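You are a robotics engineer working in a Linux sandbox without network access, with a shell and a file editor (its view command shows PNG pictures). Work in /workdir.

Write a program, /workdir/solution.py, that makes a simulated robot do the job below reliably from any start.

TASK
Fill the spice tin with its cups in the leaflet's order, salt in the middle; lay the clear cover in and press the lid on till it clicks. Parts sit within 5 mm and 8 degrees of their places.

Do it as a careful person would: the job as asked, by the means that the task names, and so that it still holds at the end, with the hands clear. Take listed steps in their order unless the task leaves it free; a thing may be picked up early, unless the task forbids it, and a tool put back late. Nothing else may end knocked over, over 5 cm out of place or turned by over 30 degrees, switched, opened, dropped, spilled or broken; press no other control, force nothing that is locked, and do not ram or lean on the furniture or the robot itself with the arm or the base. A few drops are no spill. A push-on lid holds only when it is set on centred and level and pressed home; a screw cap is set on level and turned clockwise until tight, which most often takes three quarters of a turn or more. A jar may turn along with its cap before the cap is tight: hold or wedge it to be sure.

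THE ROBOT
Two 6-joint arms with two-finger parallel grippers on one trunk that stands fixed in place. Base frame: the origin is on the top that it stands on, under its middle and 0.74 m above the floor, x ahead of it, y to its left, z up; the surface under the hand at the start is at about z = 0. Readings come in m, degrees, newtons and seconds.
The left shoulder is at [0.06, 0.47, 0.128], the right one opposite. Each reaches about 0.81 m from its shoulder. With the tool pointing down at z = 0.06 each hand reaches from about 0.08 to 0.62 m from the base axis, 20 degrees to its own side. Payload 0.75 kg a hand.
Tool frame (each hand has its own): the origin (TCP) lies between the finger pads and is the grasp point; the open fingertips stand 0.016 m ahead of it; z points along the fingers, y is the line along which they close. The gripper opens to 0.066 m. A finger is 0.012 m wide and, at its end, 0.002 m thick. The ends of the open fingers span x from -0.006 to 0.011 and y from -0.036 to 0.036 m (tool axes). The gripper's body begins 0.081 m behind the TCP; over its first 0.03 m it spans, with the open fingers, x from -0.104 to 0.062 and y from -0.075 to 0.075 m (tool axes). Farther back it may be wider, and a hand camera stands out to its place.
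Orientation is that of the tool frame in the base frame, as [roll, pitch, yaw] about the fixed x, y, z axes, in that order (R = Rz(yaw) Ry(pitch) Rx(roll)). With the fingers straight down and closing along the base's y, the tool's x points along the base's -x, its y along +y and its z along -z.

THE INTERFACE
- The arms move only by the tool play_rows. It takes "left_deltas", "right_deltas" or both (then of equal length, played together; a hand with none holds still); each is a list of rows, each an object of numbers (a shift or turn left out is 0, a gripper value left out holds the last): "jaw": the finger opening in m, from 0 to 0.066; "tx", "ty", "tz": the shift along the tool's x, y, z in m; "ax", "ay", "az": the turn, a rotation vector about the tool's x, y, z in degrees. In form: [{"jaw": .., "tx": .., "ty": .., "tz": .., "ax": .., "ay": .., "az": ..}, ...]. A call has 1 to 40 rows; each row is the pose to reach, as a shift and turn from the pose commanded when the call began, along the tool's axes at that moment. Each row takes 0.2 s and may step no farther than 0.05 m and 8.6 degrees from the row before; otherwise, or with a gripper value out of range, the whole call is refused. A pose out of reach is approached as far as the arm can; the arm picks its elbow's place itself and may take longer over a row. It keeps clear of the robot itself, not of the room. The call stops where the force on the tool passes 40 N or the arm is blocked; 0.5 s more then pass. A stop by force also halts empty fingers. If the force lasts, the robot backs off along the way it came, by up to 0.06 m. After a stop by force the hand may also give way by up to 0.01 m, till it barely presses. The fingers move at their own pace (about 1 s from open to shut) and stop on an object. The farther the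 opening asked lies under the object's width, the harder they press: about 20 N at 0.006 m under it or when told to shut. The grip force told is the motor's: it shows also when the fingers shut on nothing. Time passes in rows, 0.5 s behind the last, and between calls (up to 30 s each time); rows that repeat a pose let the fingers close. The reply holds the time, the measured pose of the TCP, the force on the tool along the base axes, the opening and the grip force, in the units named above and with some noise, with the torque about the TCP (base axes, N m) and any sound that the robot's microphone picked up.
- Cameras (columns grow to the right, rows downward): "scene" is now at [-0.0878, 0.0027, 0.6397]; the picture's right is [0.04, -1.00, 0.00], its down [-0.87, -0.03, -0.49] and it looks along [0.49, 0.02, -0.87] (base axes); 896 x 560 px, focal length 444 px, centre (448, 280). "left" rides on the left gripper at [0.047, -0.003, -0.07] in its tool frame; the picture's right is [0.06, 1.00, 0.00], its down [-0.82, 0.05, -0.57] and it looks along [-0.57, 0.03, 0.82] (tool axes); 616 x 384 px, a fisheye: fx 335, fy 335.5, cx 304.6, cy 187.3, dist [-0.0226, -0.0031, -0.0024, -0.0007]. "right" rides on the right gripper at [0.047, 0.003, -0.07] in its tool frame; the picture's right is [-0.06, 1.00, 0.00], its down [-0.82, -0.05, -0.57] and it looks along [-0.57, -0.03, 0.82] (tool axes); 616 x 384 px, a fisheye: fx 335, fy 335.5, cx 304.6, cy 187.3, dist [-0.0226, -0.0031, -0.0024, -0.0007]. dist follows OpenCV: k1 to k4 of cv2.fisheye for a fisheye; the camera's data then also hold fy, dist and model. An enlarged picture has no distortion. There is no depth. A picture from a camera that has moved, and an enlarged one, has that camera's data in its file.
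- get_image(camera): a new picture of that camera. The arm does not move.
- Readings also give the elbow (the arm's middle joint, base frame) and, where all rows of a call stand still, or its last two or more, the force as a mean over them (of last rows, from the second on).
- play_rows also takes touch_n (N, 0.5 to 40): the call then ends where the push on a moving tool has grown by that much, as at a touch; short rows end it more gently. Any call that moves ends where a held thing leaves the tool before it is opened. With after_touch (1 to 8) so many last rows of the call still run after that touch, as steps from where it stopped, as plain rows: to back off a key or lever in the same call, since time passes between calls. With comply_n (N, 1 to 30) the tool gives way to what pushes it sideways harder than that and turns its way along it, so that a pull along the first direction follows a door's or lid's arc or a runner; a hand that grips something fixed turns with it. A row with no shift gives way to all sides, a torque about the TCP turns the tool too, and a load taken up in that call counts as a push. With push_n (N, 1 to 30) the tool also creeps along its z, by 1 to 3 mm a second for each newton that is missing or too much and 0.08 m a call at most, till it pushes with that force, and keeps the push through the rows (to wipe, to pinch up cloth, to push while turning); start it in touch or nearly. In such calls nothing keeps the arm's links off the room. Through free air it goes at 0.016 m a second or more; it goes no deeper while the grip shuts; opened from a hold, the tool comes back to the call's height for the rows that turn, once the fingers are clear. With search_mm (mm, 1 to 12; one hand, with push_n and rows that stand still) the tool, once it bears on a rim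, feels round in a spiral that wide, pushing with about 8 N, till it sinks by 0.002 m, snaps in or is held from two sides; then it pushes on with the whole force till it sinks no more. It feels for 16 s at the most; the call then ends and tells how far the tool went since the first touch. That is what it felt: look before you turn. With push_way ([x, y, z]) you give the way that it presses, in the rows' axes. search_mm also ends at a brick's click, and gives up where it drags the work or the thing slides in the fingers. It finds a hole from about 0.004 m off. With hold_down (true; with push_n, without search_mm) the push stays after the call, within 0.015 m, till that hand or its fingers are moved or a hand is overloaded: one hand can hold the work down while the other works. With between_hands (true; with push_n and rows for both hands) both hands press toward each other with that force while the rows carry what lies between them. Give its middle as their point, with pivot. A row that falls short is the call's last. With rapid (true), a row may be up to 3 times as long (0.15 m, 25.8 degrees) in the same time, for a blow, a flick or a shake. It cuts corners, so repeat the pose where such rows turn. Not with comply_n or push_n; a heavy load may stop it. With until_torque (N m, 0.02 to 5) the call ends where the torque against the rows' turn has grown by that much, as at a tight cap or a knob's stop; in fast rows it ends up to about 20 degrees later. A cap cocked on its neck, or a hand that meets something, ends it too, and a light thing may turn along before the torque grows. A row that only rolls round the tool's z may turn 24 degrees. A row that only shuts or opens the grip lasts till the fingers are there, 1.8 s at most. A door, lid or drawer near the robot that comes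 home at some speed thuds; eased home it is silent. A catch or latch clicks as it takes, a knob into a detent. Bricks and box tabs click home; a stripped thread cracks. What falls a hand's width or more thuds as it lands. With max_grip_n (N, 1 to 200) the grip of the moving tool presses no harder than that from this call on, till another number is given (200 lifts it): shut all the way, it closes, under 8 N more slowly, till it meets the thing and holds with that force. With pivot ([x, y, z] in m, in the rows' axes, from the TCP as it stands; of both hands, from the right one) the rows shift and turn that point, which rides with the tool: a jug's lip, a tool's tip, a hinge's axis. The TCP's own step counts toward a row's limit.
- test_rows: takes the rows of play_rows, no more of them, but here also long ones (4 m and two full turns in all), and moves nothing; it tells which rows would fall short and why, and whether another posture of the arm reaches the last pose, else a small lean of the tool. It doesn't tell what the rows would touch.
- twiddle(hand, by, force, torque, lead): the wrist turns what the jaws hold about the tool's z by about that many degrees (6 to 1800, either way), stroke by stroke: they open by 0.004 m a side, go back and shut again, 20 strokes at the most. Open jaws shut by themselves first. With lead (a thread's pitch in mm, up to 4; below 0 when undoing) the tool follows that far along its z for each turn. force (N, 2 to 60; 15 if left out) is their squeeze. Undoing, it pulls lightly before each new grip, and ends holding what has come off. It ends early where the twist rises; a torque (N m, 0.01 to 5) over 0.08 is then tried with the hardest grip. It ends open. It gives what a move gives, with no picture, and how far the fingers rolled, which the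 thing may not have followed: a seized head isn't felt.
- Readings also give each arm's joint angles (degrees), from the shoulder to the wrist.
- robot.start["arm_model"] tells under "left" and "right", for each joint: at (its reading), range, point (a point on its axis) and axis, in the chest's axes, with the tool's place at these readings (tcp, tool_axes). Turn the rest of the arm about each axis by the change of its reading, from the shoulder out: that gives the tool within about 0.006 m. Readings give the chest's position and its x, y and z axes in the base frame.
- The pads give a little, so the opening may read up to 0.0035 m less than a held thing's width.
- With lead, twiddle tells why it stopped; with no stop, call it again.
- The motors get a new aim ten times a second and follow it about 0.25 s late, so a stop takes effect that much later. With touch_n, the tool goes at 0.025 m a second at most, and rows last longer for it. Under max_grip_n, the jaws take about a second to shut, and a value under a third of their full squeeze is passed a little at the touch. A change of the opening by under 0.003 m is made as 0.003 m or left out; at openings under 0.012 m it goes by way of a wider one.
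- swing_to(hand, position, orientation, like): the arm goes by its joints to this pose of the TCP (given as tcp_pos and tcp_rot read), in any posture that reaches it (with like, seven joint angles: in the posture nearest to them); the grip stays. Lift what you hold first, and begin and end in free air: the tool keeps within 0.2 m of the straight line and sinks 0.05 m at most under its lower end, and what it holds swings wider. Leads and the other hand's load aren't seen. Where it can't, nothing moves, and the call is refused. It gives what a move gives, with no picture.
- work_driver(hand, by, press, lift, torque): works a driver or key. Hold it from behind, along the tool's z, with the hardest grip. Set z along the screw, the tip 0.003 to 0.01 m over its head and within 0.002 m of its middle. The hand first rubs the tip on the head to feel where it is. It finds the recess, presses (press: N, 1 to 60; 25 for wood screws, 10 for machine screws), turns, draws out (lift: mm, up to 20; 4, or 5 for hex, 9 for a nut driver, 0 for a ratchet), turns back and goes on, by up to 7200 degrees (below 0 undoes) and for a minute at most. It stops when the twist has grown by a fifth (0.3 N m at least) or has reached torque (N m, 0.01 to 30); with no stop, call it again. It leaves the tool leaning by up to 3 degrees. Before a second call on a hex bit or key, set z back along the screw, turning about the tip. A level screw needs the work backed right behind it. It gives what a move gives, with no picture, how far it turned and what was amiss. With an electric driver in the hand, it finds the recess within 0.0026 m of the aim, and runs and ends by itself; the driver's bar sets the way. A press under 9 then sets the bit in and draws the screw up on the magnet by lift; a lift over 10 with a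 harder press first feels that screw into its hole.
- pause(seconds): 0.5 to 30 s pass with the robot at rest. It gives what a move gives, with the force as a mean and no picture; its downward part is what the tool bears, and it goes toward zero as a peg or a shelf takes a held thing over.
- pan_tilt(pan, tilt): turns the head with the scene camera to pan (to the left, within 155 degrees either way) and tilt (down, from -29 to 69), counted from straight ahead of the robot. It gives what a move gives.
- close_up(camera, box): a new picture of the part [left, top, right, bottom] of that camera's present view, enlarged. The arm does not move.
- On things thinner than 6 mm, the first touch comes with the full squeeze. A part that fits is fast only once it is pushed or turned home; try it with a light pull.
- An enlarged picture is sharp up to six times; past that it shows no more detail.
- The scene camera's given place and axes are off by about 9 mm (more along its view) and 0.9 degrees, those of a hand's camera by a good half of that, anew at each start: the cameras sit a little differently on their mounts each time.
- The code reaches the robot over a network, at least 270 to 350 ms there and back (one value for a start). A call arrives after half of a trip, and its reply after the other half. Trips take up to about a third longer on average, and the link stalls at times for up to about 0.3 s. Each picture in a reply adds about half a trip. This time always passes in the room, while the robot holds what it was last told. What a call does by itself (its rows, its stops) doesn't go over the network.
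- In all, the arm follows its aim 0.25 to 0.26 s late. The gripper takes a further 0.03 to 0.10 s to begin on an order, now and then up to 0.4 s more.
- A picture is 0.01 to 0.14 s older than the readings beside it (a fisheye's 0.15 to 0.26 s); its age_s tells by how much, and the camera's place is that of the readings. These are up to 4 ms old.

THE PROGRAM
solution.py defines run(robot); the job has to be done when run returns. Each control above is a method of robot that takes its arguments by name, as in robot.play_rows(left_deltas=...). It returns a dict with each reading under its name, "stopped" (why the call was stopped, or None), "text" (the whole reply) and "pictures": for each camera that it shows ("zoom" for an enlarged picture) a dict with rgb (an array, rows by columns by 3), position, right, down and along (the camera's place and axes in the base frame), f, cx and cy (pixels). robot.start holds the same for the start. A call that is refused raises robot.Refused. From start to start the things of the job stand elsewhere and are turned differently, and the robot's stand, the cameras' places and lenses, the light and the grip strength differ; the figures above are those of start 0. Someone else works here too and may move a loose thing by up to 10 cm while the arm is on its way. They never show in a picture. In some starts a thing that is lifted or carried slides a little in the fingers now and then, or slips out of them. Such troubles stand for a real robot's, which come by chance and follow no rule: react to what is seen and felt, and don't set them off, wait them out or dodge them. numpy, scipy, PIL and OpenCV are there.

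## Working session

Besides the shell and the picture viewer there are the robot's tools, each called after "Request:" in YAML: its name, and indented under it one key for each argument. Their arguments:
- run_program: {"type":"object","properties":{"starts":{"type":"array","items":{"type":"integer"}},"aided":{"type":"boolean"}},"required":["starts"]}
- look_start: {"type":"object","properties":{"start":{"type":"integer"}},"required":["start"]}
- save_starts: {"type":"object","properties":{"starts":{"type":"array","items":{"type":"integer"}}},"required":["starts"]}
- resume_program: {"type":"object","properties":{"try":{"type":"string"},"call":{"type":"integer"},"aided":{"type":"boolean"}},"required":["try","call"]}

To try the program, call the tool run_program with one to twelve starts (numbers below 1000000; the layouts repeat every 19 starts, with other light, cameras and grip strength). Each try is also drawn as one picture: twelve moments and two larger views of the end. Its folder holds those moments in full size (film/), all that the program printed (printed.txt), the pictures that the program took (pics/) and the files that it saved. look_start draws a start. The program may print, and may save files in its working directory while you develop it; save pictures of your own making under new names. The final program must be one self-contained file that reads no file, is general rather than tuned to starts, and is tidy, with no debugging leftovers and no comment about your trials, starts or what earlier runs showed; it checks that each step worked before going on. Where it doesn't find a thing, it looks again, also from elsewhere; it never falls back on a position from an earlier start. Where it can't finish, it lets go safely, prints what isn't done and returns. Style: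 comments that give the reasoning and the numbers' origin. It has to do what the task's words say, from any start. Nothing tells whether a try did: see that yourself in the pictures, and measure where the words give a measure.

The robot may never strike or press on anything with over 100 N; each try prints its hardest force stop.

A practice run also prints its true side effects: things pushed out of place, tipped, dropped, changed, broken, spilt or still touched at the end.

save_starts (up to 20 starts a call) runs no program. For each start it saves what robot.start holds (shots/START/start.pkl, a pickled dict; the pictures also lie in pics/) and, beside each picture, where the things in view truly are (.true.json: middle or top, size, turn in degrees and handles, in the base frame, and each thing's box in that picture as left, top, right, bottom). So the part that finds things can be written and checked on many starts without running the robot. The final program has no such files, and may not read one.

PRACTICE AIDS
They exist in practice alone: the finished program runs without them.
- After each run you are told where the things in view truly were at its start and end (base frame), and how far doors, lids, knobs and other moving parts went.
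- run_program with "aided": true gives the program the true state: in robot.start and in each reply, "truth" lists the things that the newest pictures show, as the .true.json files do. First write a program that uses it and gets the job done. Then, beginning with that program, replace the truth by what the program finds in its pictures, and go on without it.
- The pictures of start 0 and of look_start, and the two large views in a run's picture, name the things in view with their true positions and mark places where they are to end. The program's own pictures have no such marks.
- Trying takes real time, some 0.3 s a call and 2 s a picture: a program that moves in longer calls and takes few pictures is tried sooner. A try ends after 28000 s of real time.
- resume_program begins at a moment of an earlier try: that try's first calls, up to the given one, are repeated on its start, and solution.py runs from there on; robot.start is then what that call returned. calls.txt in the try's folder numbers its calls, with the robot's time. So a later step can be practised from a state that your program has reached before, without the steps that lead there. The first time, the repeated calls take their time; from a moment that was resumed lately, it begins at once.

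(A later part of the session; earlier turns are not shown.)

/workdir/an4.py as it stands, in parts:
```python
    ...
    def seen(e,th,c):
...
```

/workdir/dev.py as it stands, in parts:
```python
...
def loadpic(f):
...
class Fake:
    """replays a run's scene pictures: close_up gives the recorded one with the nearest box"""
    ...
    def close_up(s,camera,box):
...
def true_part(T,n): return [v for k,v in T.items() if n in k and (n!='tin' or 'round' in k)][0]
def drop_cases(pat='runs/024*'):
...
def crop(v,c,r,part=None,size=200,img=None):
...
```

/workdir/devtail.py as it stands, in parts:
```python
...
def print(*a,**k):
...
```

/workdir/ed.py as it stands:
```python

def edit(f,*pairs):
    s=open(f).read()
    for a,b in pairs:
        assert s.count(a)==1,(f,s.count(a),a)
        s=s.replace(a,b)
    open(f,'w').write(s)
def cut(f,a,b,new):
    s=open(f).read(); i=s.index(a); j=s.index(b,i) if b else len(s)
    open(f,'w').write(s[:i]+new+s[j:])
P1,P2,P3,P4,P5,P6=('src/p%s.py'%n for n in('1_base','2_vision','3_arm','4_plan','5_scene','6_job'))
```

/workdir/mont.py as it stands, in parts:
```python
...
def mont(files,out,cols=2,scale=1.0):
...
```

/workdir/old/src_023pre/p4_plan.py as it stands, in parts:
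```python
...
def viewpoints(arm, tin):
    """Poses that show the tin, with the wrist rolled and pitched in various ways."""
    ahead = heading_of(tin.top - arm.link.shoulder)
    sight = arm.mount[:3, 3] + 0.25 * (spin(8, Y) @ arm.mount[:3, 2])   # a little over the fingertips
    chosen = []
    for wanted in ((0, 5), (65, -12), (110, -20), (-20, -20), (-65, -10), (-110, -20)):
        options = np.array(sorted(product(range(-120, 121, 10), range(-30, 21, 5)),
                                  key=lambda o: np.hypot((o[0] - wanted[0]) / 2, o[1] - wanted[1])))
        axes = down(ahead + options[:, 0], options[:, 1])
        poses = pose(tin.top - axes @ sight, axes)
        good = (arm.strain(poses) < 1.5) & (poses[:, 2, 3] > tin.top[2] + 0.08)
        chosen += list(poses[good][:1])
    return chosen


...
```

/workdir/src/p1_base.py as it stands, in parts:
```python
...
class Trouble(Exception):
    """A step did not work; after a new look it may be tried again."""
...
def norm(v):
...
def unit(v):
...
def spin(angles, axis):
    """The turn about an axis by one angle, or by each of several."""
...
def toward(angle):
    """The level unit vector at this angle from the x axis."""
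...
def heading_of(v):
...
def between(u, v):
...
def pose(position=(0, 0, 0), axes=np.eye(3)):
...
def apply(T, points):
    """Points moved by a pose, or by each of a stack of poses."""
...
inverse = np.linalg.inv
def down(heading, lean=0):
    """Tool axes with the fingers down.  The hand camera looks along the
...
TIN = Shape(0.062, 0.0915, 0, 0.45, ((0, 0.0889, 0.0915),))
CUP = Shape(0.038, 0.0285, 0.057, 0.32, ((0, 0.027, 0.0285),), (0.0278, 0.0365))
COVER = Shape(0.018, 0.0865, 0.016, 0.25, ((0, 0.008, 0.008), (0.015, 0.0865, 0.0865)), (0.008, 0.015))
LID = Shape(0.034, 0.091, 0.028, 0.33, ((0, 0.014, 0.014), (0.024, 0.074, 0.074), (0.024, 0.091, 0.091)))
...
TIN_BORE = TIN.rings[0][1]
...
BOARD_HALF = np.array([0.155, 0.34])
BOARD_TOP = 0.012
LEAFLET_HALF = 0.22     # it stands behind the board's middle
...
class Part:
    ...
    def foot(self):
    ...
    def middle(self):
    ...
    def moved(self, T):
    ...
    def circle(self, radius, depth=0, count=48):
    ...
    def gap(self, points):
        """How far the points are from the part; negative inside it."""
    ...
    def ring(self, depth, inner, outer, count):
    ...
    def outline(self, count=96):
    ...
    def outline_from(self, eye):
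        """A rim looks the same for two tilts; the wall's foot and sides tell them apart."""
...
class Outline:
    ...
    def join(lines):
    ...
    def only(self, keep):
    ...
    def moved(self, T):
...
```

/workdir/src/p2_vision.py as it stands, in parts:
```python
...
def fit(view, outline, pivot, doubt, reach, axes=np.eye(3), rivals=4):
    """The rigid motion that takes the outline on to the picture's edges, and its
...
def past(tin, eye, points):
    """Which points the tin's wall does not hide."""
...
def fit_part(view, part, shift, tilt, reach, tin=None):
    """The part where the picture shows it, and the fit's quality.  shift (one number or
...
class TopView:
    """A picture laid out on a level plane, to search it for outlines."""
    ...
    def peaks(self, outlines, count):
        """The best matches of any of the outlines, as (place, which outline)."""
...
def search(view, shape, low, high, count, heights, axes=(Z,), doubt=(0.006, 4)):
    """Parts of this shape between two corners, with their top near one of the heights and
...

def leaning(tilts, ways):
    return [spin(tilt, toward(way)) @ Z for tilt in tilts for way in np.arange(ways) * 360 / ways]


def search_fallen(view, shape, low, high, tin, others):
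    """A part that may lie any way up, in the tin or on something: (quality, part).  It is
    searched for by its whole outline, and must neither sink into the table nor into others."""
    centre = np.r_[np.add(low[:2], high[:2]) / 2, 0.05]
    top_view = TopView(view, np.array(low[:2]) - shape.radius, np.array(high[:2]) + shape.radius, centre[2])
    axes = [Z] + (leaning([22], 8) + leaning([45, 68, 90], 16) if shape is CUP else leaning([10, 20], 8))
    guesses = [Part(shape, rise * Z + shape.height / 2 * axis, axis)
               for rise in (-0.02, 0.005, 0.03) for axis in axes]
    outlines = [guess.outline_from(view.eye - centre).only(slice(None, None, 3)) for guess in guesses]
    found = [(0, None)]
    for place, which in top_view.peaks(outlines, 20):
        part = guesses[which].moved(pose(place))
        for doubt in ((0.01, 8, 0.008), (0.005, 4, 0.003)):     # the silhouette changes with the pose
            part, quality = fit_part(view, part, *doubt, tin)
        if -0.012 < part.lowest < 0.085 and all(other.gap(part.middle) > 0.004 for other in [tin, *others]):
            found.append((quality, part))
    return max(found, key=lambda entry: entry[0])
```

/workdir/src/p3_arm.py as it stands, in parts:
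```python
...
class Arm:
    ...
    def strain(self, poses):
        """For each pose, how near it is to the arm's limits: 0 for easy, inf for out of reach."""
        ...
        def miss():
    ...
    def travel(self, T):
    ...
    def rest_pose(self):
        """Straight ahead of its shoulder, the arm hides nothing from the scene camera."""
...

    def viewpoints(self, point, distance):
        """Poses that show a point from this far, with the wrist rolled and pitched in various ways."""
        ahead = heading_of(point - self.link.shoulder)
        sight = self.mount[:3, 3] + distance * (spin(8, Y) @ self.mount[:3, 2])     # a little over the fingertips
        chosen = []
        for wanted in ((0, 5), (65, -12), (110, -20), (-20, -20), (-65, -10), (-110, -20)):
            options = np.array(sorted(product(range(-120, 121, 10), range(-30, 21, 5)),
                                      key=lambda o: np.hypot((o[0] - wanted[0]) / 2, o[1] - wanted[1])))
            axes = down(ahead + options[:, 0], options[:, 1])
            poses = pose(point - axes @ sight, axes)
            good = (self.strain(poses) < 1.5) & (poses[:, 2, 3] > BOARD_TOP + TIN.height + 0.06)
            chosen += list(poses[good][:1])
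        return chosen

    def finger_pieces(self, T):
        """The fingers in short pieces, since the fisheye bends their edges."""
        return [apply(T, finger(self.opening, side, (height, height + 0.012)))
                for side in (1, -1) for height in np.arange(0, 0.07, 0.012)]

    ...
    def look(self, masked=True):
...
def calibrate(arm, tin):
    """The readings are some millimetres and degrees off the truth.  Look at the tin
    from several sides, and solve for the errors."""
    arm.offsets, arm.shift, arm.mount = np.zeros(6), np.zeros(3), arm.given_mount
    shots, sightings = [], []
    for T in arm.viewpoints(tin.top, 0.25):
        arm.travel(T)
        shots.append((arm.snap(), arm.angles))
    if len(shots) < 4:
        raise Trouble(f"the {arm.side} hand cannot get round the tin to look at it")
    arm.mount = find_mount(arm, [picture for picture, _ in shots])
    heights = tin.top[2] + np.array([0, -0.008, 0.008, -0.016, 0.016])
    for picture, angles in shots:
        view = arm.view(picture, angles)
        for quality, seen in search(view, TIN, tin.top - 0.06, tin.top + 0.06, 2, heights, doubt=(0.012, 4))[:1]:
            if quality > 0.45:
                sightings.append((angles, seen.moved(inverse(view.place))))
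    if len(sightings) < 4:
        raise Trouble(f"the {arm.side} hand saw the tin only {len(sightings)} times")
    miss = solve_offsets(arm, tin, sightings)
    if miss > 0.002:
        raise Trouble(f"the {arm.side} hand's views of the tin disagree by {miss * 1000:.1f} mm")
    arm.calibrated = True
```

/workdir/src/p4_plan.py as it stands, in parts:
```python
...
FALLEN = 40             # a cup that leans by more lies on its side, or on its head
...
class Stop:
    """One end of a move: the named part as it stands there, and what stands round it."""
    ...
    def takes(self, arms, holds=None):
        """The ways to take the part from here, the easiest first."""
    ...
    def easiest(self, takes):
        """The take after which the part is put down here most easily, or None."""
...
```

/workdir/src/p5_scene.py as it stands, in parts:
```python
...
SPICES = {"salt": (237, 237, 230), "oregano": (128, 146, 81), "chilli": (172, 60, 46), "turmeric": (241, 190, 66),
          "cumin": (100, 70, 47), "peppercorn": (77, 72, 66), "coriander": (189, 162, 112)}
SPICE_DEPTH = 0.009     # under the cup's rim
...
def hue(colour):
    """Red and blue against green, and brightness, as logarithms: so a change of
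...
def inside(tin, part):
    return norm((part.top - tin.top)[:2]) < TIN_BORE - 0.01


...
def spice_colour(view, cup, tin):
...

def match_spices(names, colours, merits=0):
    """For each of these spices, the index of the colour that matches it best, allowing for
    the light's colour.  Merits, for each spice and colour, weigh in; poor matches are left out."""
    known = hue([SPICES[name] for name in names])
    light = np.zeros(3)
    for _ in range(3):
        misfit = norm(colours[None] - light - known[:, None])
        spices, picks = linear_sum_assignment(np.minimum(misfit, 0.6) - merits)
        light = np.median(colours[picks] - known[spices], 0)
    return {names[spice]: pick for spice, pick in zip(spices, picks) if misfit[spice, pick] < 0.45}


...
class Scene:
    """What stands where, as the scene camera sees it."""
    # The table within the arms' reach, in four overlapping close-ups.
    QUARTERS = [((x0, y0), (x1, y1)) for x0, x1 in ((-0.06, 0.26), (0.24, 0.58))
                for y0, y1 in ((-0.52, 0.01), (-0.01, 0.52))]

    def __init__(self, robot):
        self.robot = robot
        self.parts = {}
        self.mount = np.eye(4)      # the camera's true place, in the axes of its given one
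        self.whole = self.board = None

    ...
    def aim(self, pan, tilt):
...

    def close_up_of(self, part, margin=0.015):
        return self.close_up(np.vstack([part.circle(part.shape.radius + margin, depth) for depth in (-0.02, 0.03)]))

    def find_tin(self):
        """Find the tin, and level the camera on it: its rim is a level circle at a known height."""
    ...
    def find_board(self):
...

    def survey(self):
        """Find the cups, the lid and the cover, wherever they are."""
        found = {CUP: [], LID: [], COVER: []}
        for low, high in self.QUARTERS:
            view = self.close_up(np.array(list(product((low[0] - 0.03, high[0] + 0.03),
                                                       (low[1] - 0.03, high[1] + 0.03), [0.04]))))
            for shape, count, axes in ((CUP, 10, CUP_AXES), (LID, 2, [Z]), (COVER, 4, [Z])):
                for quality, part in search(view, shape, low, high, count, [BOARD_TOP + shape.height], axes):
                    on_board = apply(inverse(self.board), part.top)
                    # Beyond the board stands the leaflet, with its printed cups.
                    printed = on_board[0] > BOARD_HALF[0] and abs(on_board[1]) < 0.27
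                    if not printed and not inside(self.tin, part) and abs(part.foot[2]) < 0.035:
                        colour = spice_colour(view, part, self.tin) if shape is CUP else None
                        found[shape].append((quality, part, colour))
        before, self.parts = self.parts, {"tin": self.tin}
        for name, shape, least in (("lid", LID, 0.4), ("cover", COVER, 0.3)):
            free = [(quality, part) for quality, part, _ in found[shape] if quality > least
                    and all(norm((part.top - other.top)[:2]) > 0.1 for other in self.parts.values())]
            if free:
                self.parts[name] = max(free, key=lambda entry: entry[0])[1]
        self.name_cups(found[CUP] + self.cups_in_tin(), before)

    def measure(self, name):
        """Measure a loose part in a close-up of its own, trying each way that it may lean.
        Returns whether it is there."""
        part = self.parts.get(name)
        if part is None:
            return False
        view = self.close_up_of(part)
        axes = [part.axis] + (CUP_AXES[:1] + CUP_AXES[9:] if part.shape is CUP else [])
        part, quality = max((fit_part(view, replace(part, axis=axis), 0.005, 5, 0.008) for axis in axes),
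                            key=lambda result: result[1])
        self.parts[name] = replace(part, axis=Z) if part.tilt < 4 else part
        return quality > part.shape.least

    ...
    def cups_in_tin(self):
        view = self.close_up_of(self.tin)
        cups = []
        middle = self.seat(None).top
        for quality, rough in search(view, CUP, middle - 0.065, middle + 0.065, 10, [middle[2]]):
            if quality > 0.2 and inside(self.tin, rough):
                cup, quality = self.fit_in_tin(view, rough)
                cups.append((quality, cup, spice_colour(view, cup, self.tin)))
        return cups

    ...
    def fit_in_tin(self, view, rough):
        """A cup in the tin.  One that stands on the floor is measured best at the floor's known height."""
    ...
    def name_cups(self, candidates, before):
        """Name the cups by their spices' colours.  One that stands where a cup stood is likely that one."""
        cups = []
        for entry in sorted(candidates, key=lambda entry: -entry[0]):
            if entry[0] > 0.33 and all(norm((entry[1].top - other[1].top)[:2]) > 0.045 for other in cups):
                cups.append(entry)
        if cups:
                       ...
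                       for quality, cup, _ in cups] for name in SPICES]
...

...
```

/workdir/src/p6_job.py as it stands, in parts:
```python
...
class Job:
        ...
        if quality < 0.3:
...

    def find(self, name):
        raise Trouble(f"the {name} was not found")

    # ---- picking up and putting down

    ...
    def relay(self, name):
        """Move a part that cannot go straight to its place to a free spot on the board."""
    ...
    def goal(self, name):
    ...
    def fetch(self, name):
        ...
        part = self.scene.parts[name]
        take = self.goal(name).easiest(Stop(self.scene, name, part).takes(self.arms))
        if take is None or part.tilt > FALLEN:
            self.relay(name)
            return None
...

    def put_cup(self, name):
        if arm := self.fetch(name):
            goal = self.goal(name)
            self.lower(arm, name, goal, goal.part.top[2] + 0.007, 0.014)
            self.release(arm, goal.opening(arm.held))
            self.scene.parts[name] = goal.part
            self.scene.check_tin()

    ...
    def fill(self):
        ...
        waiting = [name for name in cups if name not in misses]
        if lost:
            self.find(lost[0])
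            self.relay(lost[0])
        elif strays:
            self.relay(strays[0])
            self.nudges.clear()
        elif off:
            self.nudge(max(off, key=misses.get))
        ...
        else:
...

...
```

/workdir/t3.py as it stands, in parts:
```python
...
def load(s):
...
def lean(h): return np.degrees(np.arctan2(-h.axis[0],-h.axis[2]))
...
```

View /workdir/pics/a.png

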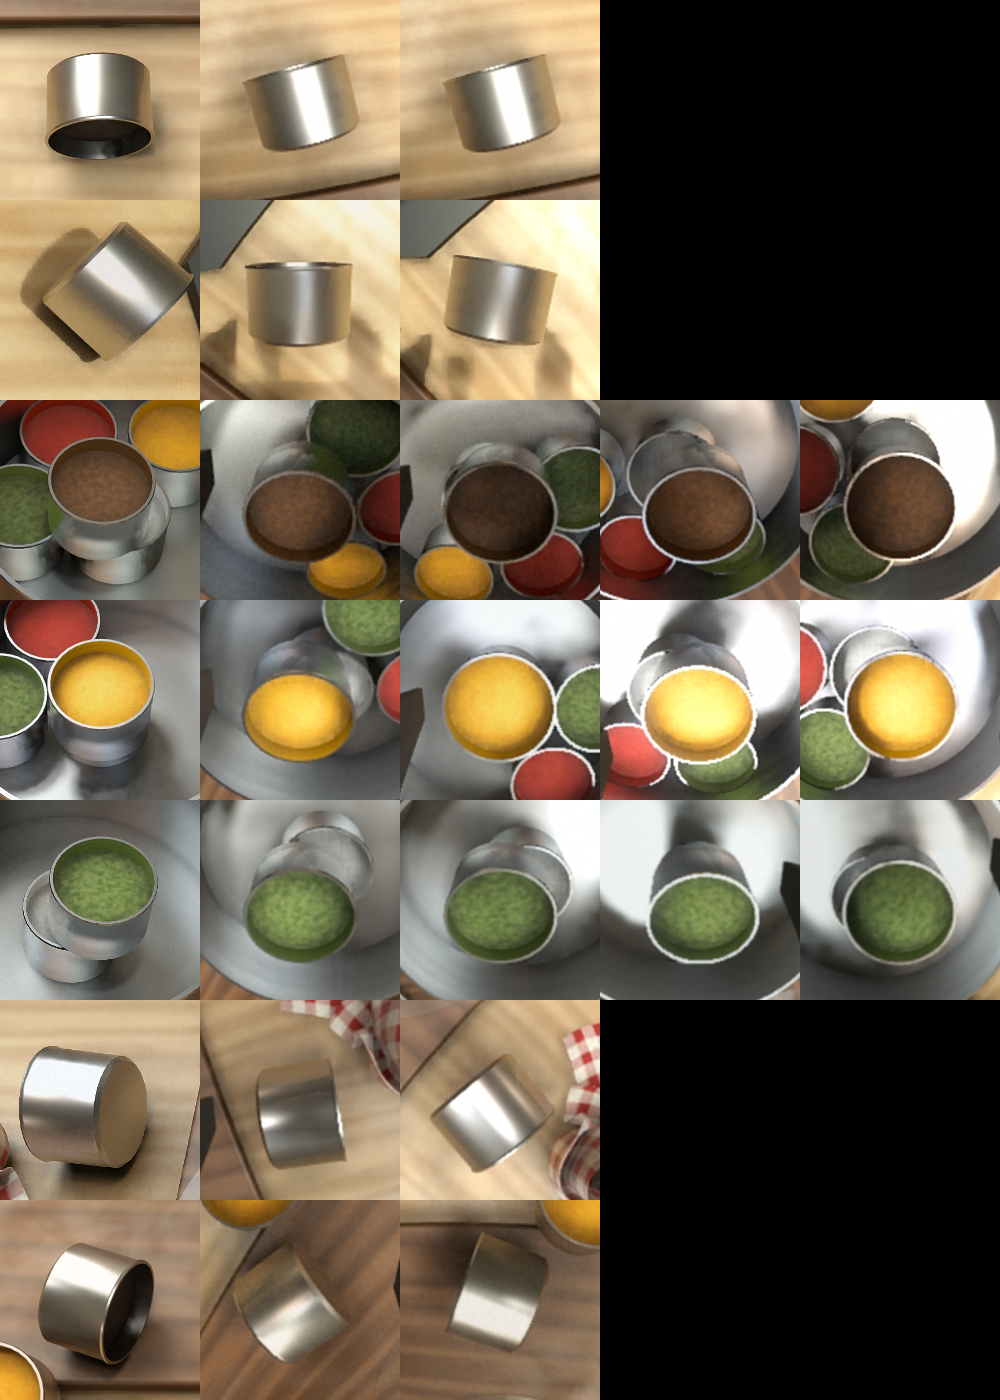

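```bash
cd /workdir && cat > t12.py <<'E'
from dev import *
C=drop_cases(); ims=[]
for c in C:
    if sys.argv[1]=='cup' and c['shape'] is not CUP or sys.argv[1]!='cup' and c['shape'] is CUP: continue
    P=c['parts']; others=[p for n,p in P.items() if n!='tin']; out=[]; row=[]
    for v in c['views']:
        t0=time.time(); q,p=search_fallen(v,c['shape'],c['centre']-0.05,c['centre']+0.05,P['tin'],others)
        out.append('q%.2f e%2.0f t%2.0f h%4.0f'%(q,norm(p.middle-c['centre'])*1e3,p.tilt,heading_of(p.axis)) if p else '-')
        row.append(crop(v,c['centre'],c['shape'].radius+0.03,p))
    print(c['run'],c['name'][:4],c['tilt'],' | '.join(out),'%.1fs'%(time.time()-t0)); ims+=row+[0*row[0]]*(5-len(row))
mont(ims,'pics/a.png',5,1)
E
python t12.py cup; rm -f pics/a.png; python t12.py lid
```

```text
31 pepp 88 q0.66 e 3 t88 h-175 | q0.56 e 3 t90 h   4 | q0.56 e 3 t90 h   4 1.7s
32 chil 88 q0.48 e 9 t88 h-140 | q0.65 e 1 t87 h-142 | q0.72 e 3 t92 h  38 1.7s
34 cumi 0 q0.73 e 0 t 0 h -14 | q0.51 e 0 t 1 h  24 | q0.52 e 1 t 0 h  88 | q0.59 e 1 t 0 h -74 | q0.61 e14 t34 h -56 1.6s
35 turm 0 q0.73 e 1 t 0 h-167 | q0.54 e 1 t 1 h  35 | q0.30 e114 t90 h-153 | q0.49 e22 t37 h-147 | q0.60 e 1 t 1 h   9 1.7s
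36 oreg 0 q0.78 e 0 t 0 h  42 | q0.40 e 1 t 1 h 147 | q0.54 e 0 t 0 h -46 | q0.49 e 5 t 1 h  26 | q0.49 e10 t12 h -48 1.6s
36 turm 88 q0.63 e10 t89 h  82 | q0.33 e80 t108 h  90 | q0.52 e 8 t87 h  82 1.8s
37 pepp 88 q0.66 e 2 t89 h-109 | q0.35 e10 t87 h-109 | q0.57 e72 t19 h-180 1.6s
31 cove 26 q0.61 e 9 t26 h  83 | q0.60 e 2 t26 h  82 | q0.46 e 2 t27 h  82 | q0.46 e 2 t26 h  83 | q0.51 e 2 t26 h  83 1.5s
32 cove 12 q0.56 e 5 t13 h-160 | q0.52 e 2 t12 h-163 | q0.53 e 2 t12 h-162 | q0.58 e 1 t12 h-163 | q0.44 e 8 t12 h  14 1.3s
33 cove 0 q0.54 e 7 t 0 h-113 | q0.49 e 2 t 1 h  -2 | q0.47 e 1 t 0 h -61 | q0.57 e 1 t 0 h -10 | q0.54 e37 t12 h -84 1.4s
34 cove 26 q0.63 e 8 t25 h 156 | q0.44 e 2 t26 h 158 | q0.51 e 2 t26 h 156 | q0.50 e 3 t26 h 156 | q0.27 e140 t 2 h 110 1.7s
34 lid 29 q0.52 e 8 t29 h-108 | q0.30 e12 t30 h-111 | q0.26 e37 t23 h -93 | q0.64 e 3 t29 h-110 | q0.62 e 2 t29 h-109 1.8s
36 cove 23 q0.64 e 9 t23 h  75 | q0.42 e 8 t28 h 138 | q0.38 e 9 t13 h-146 | q0.45 e 2 t23 h  73 | q0.46 e 3 t24 h  72 1.4s
36 lid 16 q0.55 e10 t16 h  -4 | q0.57 e 3 t16 h  -5 | q0.33 e19 t16 h  13 | q0.59 e 2 t16 h  -5 | q0.67 e 1 t16 h  -6 1.6s
37 cove 0 q0.51 e 7 t 0 h-131 | q0.62 e 2 t 1 h  -5 | q0.52 e 3 t 1 h-143 | q0.61 e 2 t 0 h -59 | q0.49 e38 t14 h -45 1.4s
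```

View /workdir/pics/a.png

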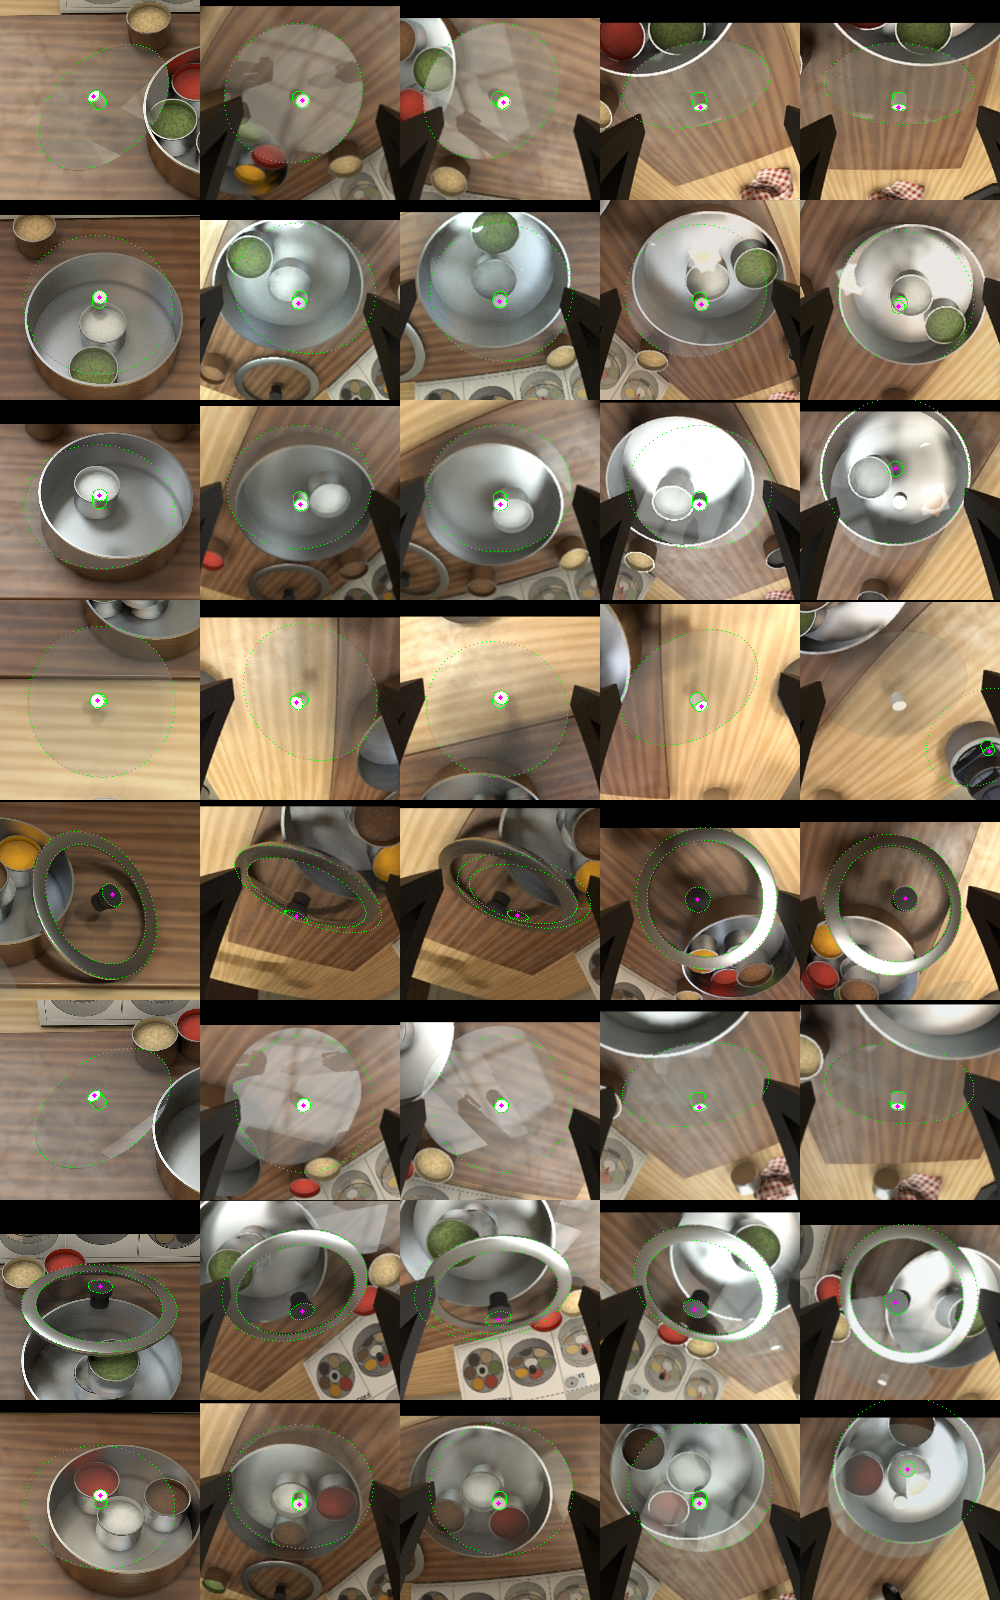

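```bash
cd /workdir && python - <<'E'
from ed import *
cut(P2,'''

def leaning(tilts, ways):''',None,'''def leaning(tilts, ways):
    return [spin(tilt, toward(way)) @ Z for tilt in tilts for way in np.arange(ways) * 360 / ways]


def search_fallen(view, shape, low, high, tin):
    """Like search, for parts that may lie any way up, in the tin or on something."""
    centre = np.r_[np.add(low[:2], high[:2]) / 2, 0.05]
    top_view = TopView(view, np.array(low[:2]) - shape.radius, np.array(high[:2]) + shape.radius, centre[2])
    axes = [Z] + (leaning([22], 8) + leaning([45, 68, 90], 16) if shape is CUP else leaning([10, 20, 30], 12))
    guesses = [Part(shape, rise * Z + shape.height / 2 * axis, axis)
               for rise in (-0.02, 0.005, 0.03) for axis in axes]
    outlines = [guess.outline_from(view.eye - centre).only(slice(None, None, 3)) for guess in guesses]
    found = []
    for place, which in top_view.peaks(outlines, 20):
        part = guesses[which].moved(pose(place))
        for doubt in ((0.01, 8, 0.008), (0.005, 4, 0.003)):     # the silhouette changes with the pose
            part, quality = fit_part(view, part, *doubt, tin)
        found.append((quality, part))
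    return sorted(found, key=lambda entry: -entry[0])


''')
edit(P5,('''    return norm((part.top - tin.top)[:2]) < TIN_BORE - 0.01''','''    return norm((part.middle - tin.top)[:2]) < TIN_BORE - 0.01'''),
('''def match_spices(''','''def mouth_signs(view, cup, name, tin):
    """Two signs that a cup's top end is its mouth: the edge where the spice meets the far
    wall, and the spice's colour there.  None if the view does not look into that end."""
    edge = cup.ring(SPICE_DEPTH, 0.027, 0.027, 96)
    sights = view.eye - edge.points
    through = edge.points + SPICE_DEPTH * sights / (sights @ cup.axis)[:, None]
    shown = (norm(through - cup.top) < 0.025) & past(tin, view.eye, edge.points)
    if unit(view.eye - cup.top) @ cup.axis < 0.4 or shown.sum() < 15:
        return None
    return fit(view, edge.only(shown), cup.top, [0.0005] * 3 + [0] * 3, 3)[1], spice_colour(view, cup, tin) - hue(SPICES[name])


def match_spices('''),
('''    # The table within the arms' reach, in four overlapping close-ups.
''','''    # The corners of four overlapping close-ups of the table within the arms' reach.
'''),
('''    def close_up_of(self, part, margin=0.015):''','''    def close_up_over(self, low, high):
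        corners = product((low[0] - 0.03, high[0] + 0.03), (low[1] - 0.03, high[1] + 0.03), [0.04])
        return self.close_up(np.array(list(corners)))

    def close_up_of(self, part, margin=0.015):'''),
('''            view = self.close_up(np.array(list(product((low[0] - 0.03, high[0] + 0.03),
                                                       (low[1] - 0.03, high[1] + 0.03), [0.04]))))
''','''            view = self.close_up_over(low, high)
'''),
('''                    on_board = apply(inverse(self.board), part.top)
                    # Beyond the board stands the leaflet, with its printed cups.
                    printed = on_board[0] > BOARD_HALF[0] and abs(on_board[1]) < 0.27
                    if not printed and not''','''                    if not self.printed(part) and not'''),
('''    def survey(self):''','''    def printed(self, part):
        """Whether this is one of the leaflet's drawings."""
        x, y, _ = apply(inverse(self.board), part.top)
        return x > BOARD_HALF[0] and abs(y) < LEAFLET_HALF + 0.05

    def survey(self):'''),
('''    def measure(self, name):''','''    def fallen(self, view, name, low, high):
        """What search_fallen finds of a part, less what would sink into the table or into other parts."""
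        shape = {"cover": COVER, "lid": LID}.get(name, CUP)
        others = [other for key, other in self.parts.items() if key != name]
        found = []
        for quality, part in search_fallen(view, shape, low, high, self.tin):
            points = np.vstack([part.outline().points, part.middle, part.circle(shape.grip_width / 2, shape.height)])
            if (quality > 0.3 and -0.015 < part.lowest < 0.085 and not self.printed(part)
                    and all(other.gap(points).min() > -0.008 for other in others)):
                found.append((quality, part))
        return found

    def suspects(self, name):
        """Where a part that the survey has missed may lie, the likeliest first."""
        areas = self.QUARTERS + [(self.tin.top - 0.09, self.tin.top + 0.09)]
        found = [entry for area in areas for entry in self.fallen(self.close_up_over(*area), name, *area)[:3]]
        closer = []
        for _, rough in sorted(found, key=lambda entry: -entry[0]):
            if len(closer) < 4 and all(norm(rough.middle - part.middle) > 0.02 for _, part in closer):
                view = self.close_up_of(rough, 0.03)
                closer += self.fallen(view, name, rough.middle - 0.02, rough.middle + 0.02)[:1]
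        return [part for quality, part in sorted(closer, key=lambda entry: -entry[0]) if quality > 0.35]

    def measure(self, name):'''),
('''        if part is None:
            return False
        view''','''        if part is None or part.shape is CUP and inside(self.tin, part):
            return part is not None
        view'''),
('''        for quality, rough in search(view, CUP, middle - 0.065, middle + 0.065, 10, [middle[2]]):
            if quality > 0.2 and inside(self.tin, rough):
                cup, quality = self.fit_in_tin(view, rough)
                cups.append((quality, cup, spice_colour(view, cup, self.tin)))
''','''        heights = middle[2] + np.array([0, CUP.height])     # one that has dropped may stand on the others
        for quality, rough in search(view, CUP, middle - 0.065, middle + 0.065, 12, heights):
            if quality > 0.2 and inside(self.tin, rough):
                cup, quality = self.fit_in_tin(view, rough)
                cups.append((quality, cup, spice_colour(view, cup, self.tin)))
'''),
('''all(norm((entry[1].top - other[1].top)[:2]) > 0.045 for other in cups):''','''all(other[1].gap(entry[1].middle) > 0.01 for other in cups):'''),
)
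cut(P3,'    def viewpoints(self, point, distance):','    def finger_pieces','''    def viewpoints(self, point, distance, wishes):
        """Easy poses that show a point from this far, each as near as it can be to a wished heading and lean."""
        ahead = heading_of(point - self.link.shoulder)
        headings, leans = np.array(list(product(ahead + np.arange(-120, 121, 10), range(-30, 21, 5)))).T
        axes = down(headings, leans)
        sight = self.mount[:3, 3] + distance * (spin(8, Y) @ self.mount[:3, 2])     # a little over the fingertips
        poses = pose(point - axes @ sight, axes)
        good = (self.strain(poses) < 1.5) & (poses[:, 2, 3] > BOARD_TOP + TIN.height + 0.06)
        misses = [np.hypot(((headings - heading + 180) % 360 - 180) / 2, leans - lean) for heading, lean in wishes]
        return [poses[good][miss[good].argmin()] for miss in misses if good.any()]

''')
edit(P3,('''    for T in arm.viewpoints(tin.top, 0.25):
''','''    ahead = heading_of(tin.top - arm.link.shoulder)
    wishes = np.array([(0, 5), (65, -12), (110, -20), (-20, -20), (-65, -10), (-110, -20)]) + [ahead, 0]
    for T in arm.viewpoints(tin.top, 0.25, wishes):
'''),('''    if len(shots) < 4:''','''    if not shots:'''))
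cut(P6,'    def find(self, name):','    # ---- picking up','''    def views_of(self, point, distance, wishes):
        """Pictures of a point by the nearer hand that can take them."""
        for arm in sorted(self.arms, key=lambda arm: norm(point - arm.link.shoulder)):
            views = []
            for T in arm.viewpoints(point, distance, wishes):
                arm.travel(T)
                views.append(arm.look())
            if views:
                arm.travel(arm.rest_pose())
                return views
        return []

    def suspects(self, name):
        """Where a missing part may be: first by the scene camera, then by the hands, all over the table."""
        yield from self.scene.suspects(name)
        for x, y in product((0.42, 0.15), (-0.3, 0, 0.3)):
            point = np.array([x, y, 0.03])
            for view in self.views_of(point, 0.3, [(-90 * np.sign(y + 0.01), -20)]):
                yield from [part for quality, part in self.scene.fallen(view, name, point - 0.17, point + 0.17)[:2]
                            if quality > 0.4]

    def find(self, name):
        """Look for a part that has fallen over or is hidden.  It counts as found once a hand's camera
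        agrees; that looks from both ends of its axis, to tell a cup's mouth from its foot."""
        tin = self.scene.tin
        for part in self.suspects(name):
            heading = heading_of(part.axis)
            views = self.views_of(part.middle, 0.19 + part.shape.radius, [(heading, 15), (heading + 180, 15)])
            fits = [fit_part(view, part, 0.006, 4, 0.012, tin) for view in views]
            agreeing = [(view, seen, quality) for view, (seen, quality) in zip(views, fits)
                        if quality > 0.35 and norm(seen.middle - part.middle) < 0.018
                        and between(seen.axis, part.axis) < 10]
            if agreeing:
                part = max(agreeing, key=lambda entry: entry[2])[1]
                if part.shape is CUP:
                    part = self.mouth_up(name, part, agreeing)
                self.scene.parts[name] = part
                return
        raise Trouble(f"the {name} was not found")

    def mouth_up(self, name, part, agreeing):
        return part

''')
edit(P6,('''        if lost:
            self.find(lost[0])
            self.relay(lost[0])
        elif strays:
            self.relay(strays[0])
            self.nudges.clear()
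''','''        if strays:      # these may hide others
            self.put_cup(max(strays, key=lambda name: cups[name].top[2]))
            self.nudges.clear()
        elif lost:
            self.find(lost[0])
            self.relay(lost[0])
'''),
('''        take = self.goal(name).easiest(Stop(self.scene, name, part).takes(self.arms))
        if take is None or part.tilt > FALLEN:
''','''        goal = self.goal(name)
        take = goal.easiest(Stop(self.scene, name, part).takes(self.arms))
        taken = part.shape is CUP and any(other.gap(goal.part.middle) < CUP.radius - 0.004 for other in goal.others)
        if take is None or taken or part.tilt > FALLEN:
'''))
E
cat > t13.py <<'E'
from dev import *
# suspects on recorded surveys
ims=[]
for run,name in (('020_start10','oregano'),('018_start2','cumin')):
    D=pickle.load(open(f'runs/{run}/dev.pkl','rb')); first=[c[0] for c in D['calls'] if c[1]=='pan_tilt'][-1]
    R=Fake('runs/'+run,first); S=Scene(R); S.aim(0,60); S.find_tin(); S.find_board(); S.survey(); T=D['truth']
    off=S.tin.middle-true_part(T,'tin')['centre']; print(run,list(S.parts))
    t0=time.time()
    for area in S.QUARTERS+[(S.tin.top-0.09,S.tin.top+0.09)]:
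        v=S.close_up_over(*area); v.rgb=loadpic(R.last)['rgb']; F=S.fallen(v,name,*area)[:3]
        print('  ',['q%.2f e%.0f t%.0f'%(q,1e3*norm(p.middle-off-T[name+' cup']['centre']),p.tilt) for q,p in F])
        ims+=[crop(v,p.middle,0.06,p) for q,p in F[:2]]
    print(time.time()-t0)
mont(ims,'pics/a.png',6,1)
E
rm -f pics/a.png; python t13.py
```

```text
020_start10 ['tin', 'lid', 'cover', 'salt', 'oregano', 'chilli', 'turmeric', 'cumin', 'peppercorn', 'coriander']
   ['q0.66 e4 t89', 'q0.43 e223 t91', 'q0.37 e169 t59']
   ['q0.38 e322 t65', 'q0.37 e434 t65', 'q0.34 e415 t65']
   ['q0.34 e342 t43']
   ['q0.42 e409 t45', 'q0.41 e445 t84', 'q0.41 e650 t46']
   []
14.085306406021118
018_start2 ['tin', 'lid', 'cover', 'salt', 'oregano', 'chilli', 'turmeric', 'peppercorn', 'coriander']
   ['q0.40 e414 t60', 'q0.39 e295 t65', 'q0.39 e264 t65']
   ['q0.38 e356 t58', 'q0.37 e371 t58', 'q0.30 e323 t75']
   ['q0.65 e3 t90', 'q0.34 e26 t67', 'q0.32 e217 t96']
   ['q0.69 e57 t2', 'q0.69 e57 t2', 'q0.69 e57 t2']
   ['q0.80 e57 t0', 'q0.80 e57 t0', 'q0.80 e57 t0']
12.402278184890747
```

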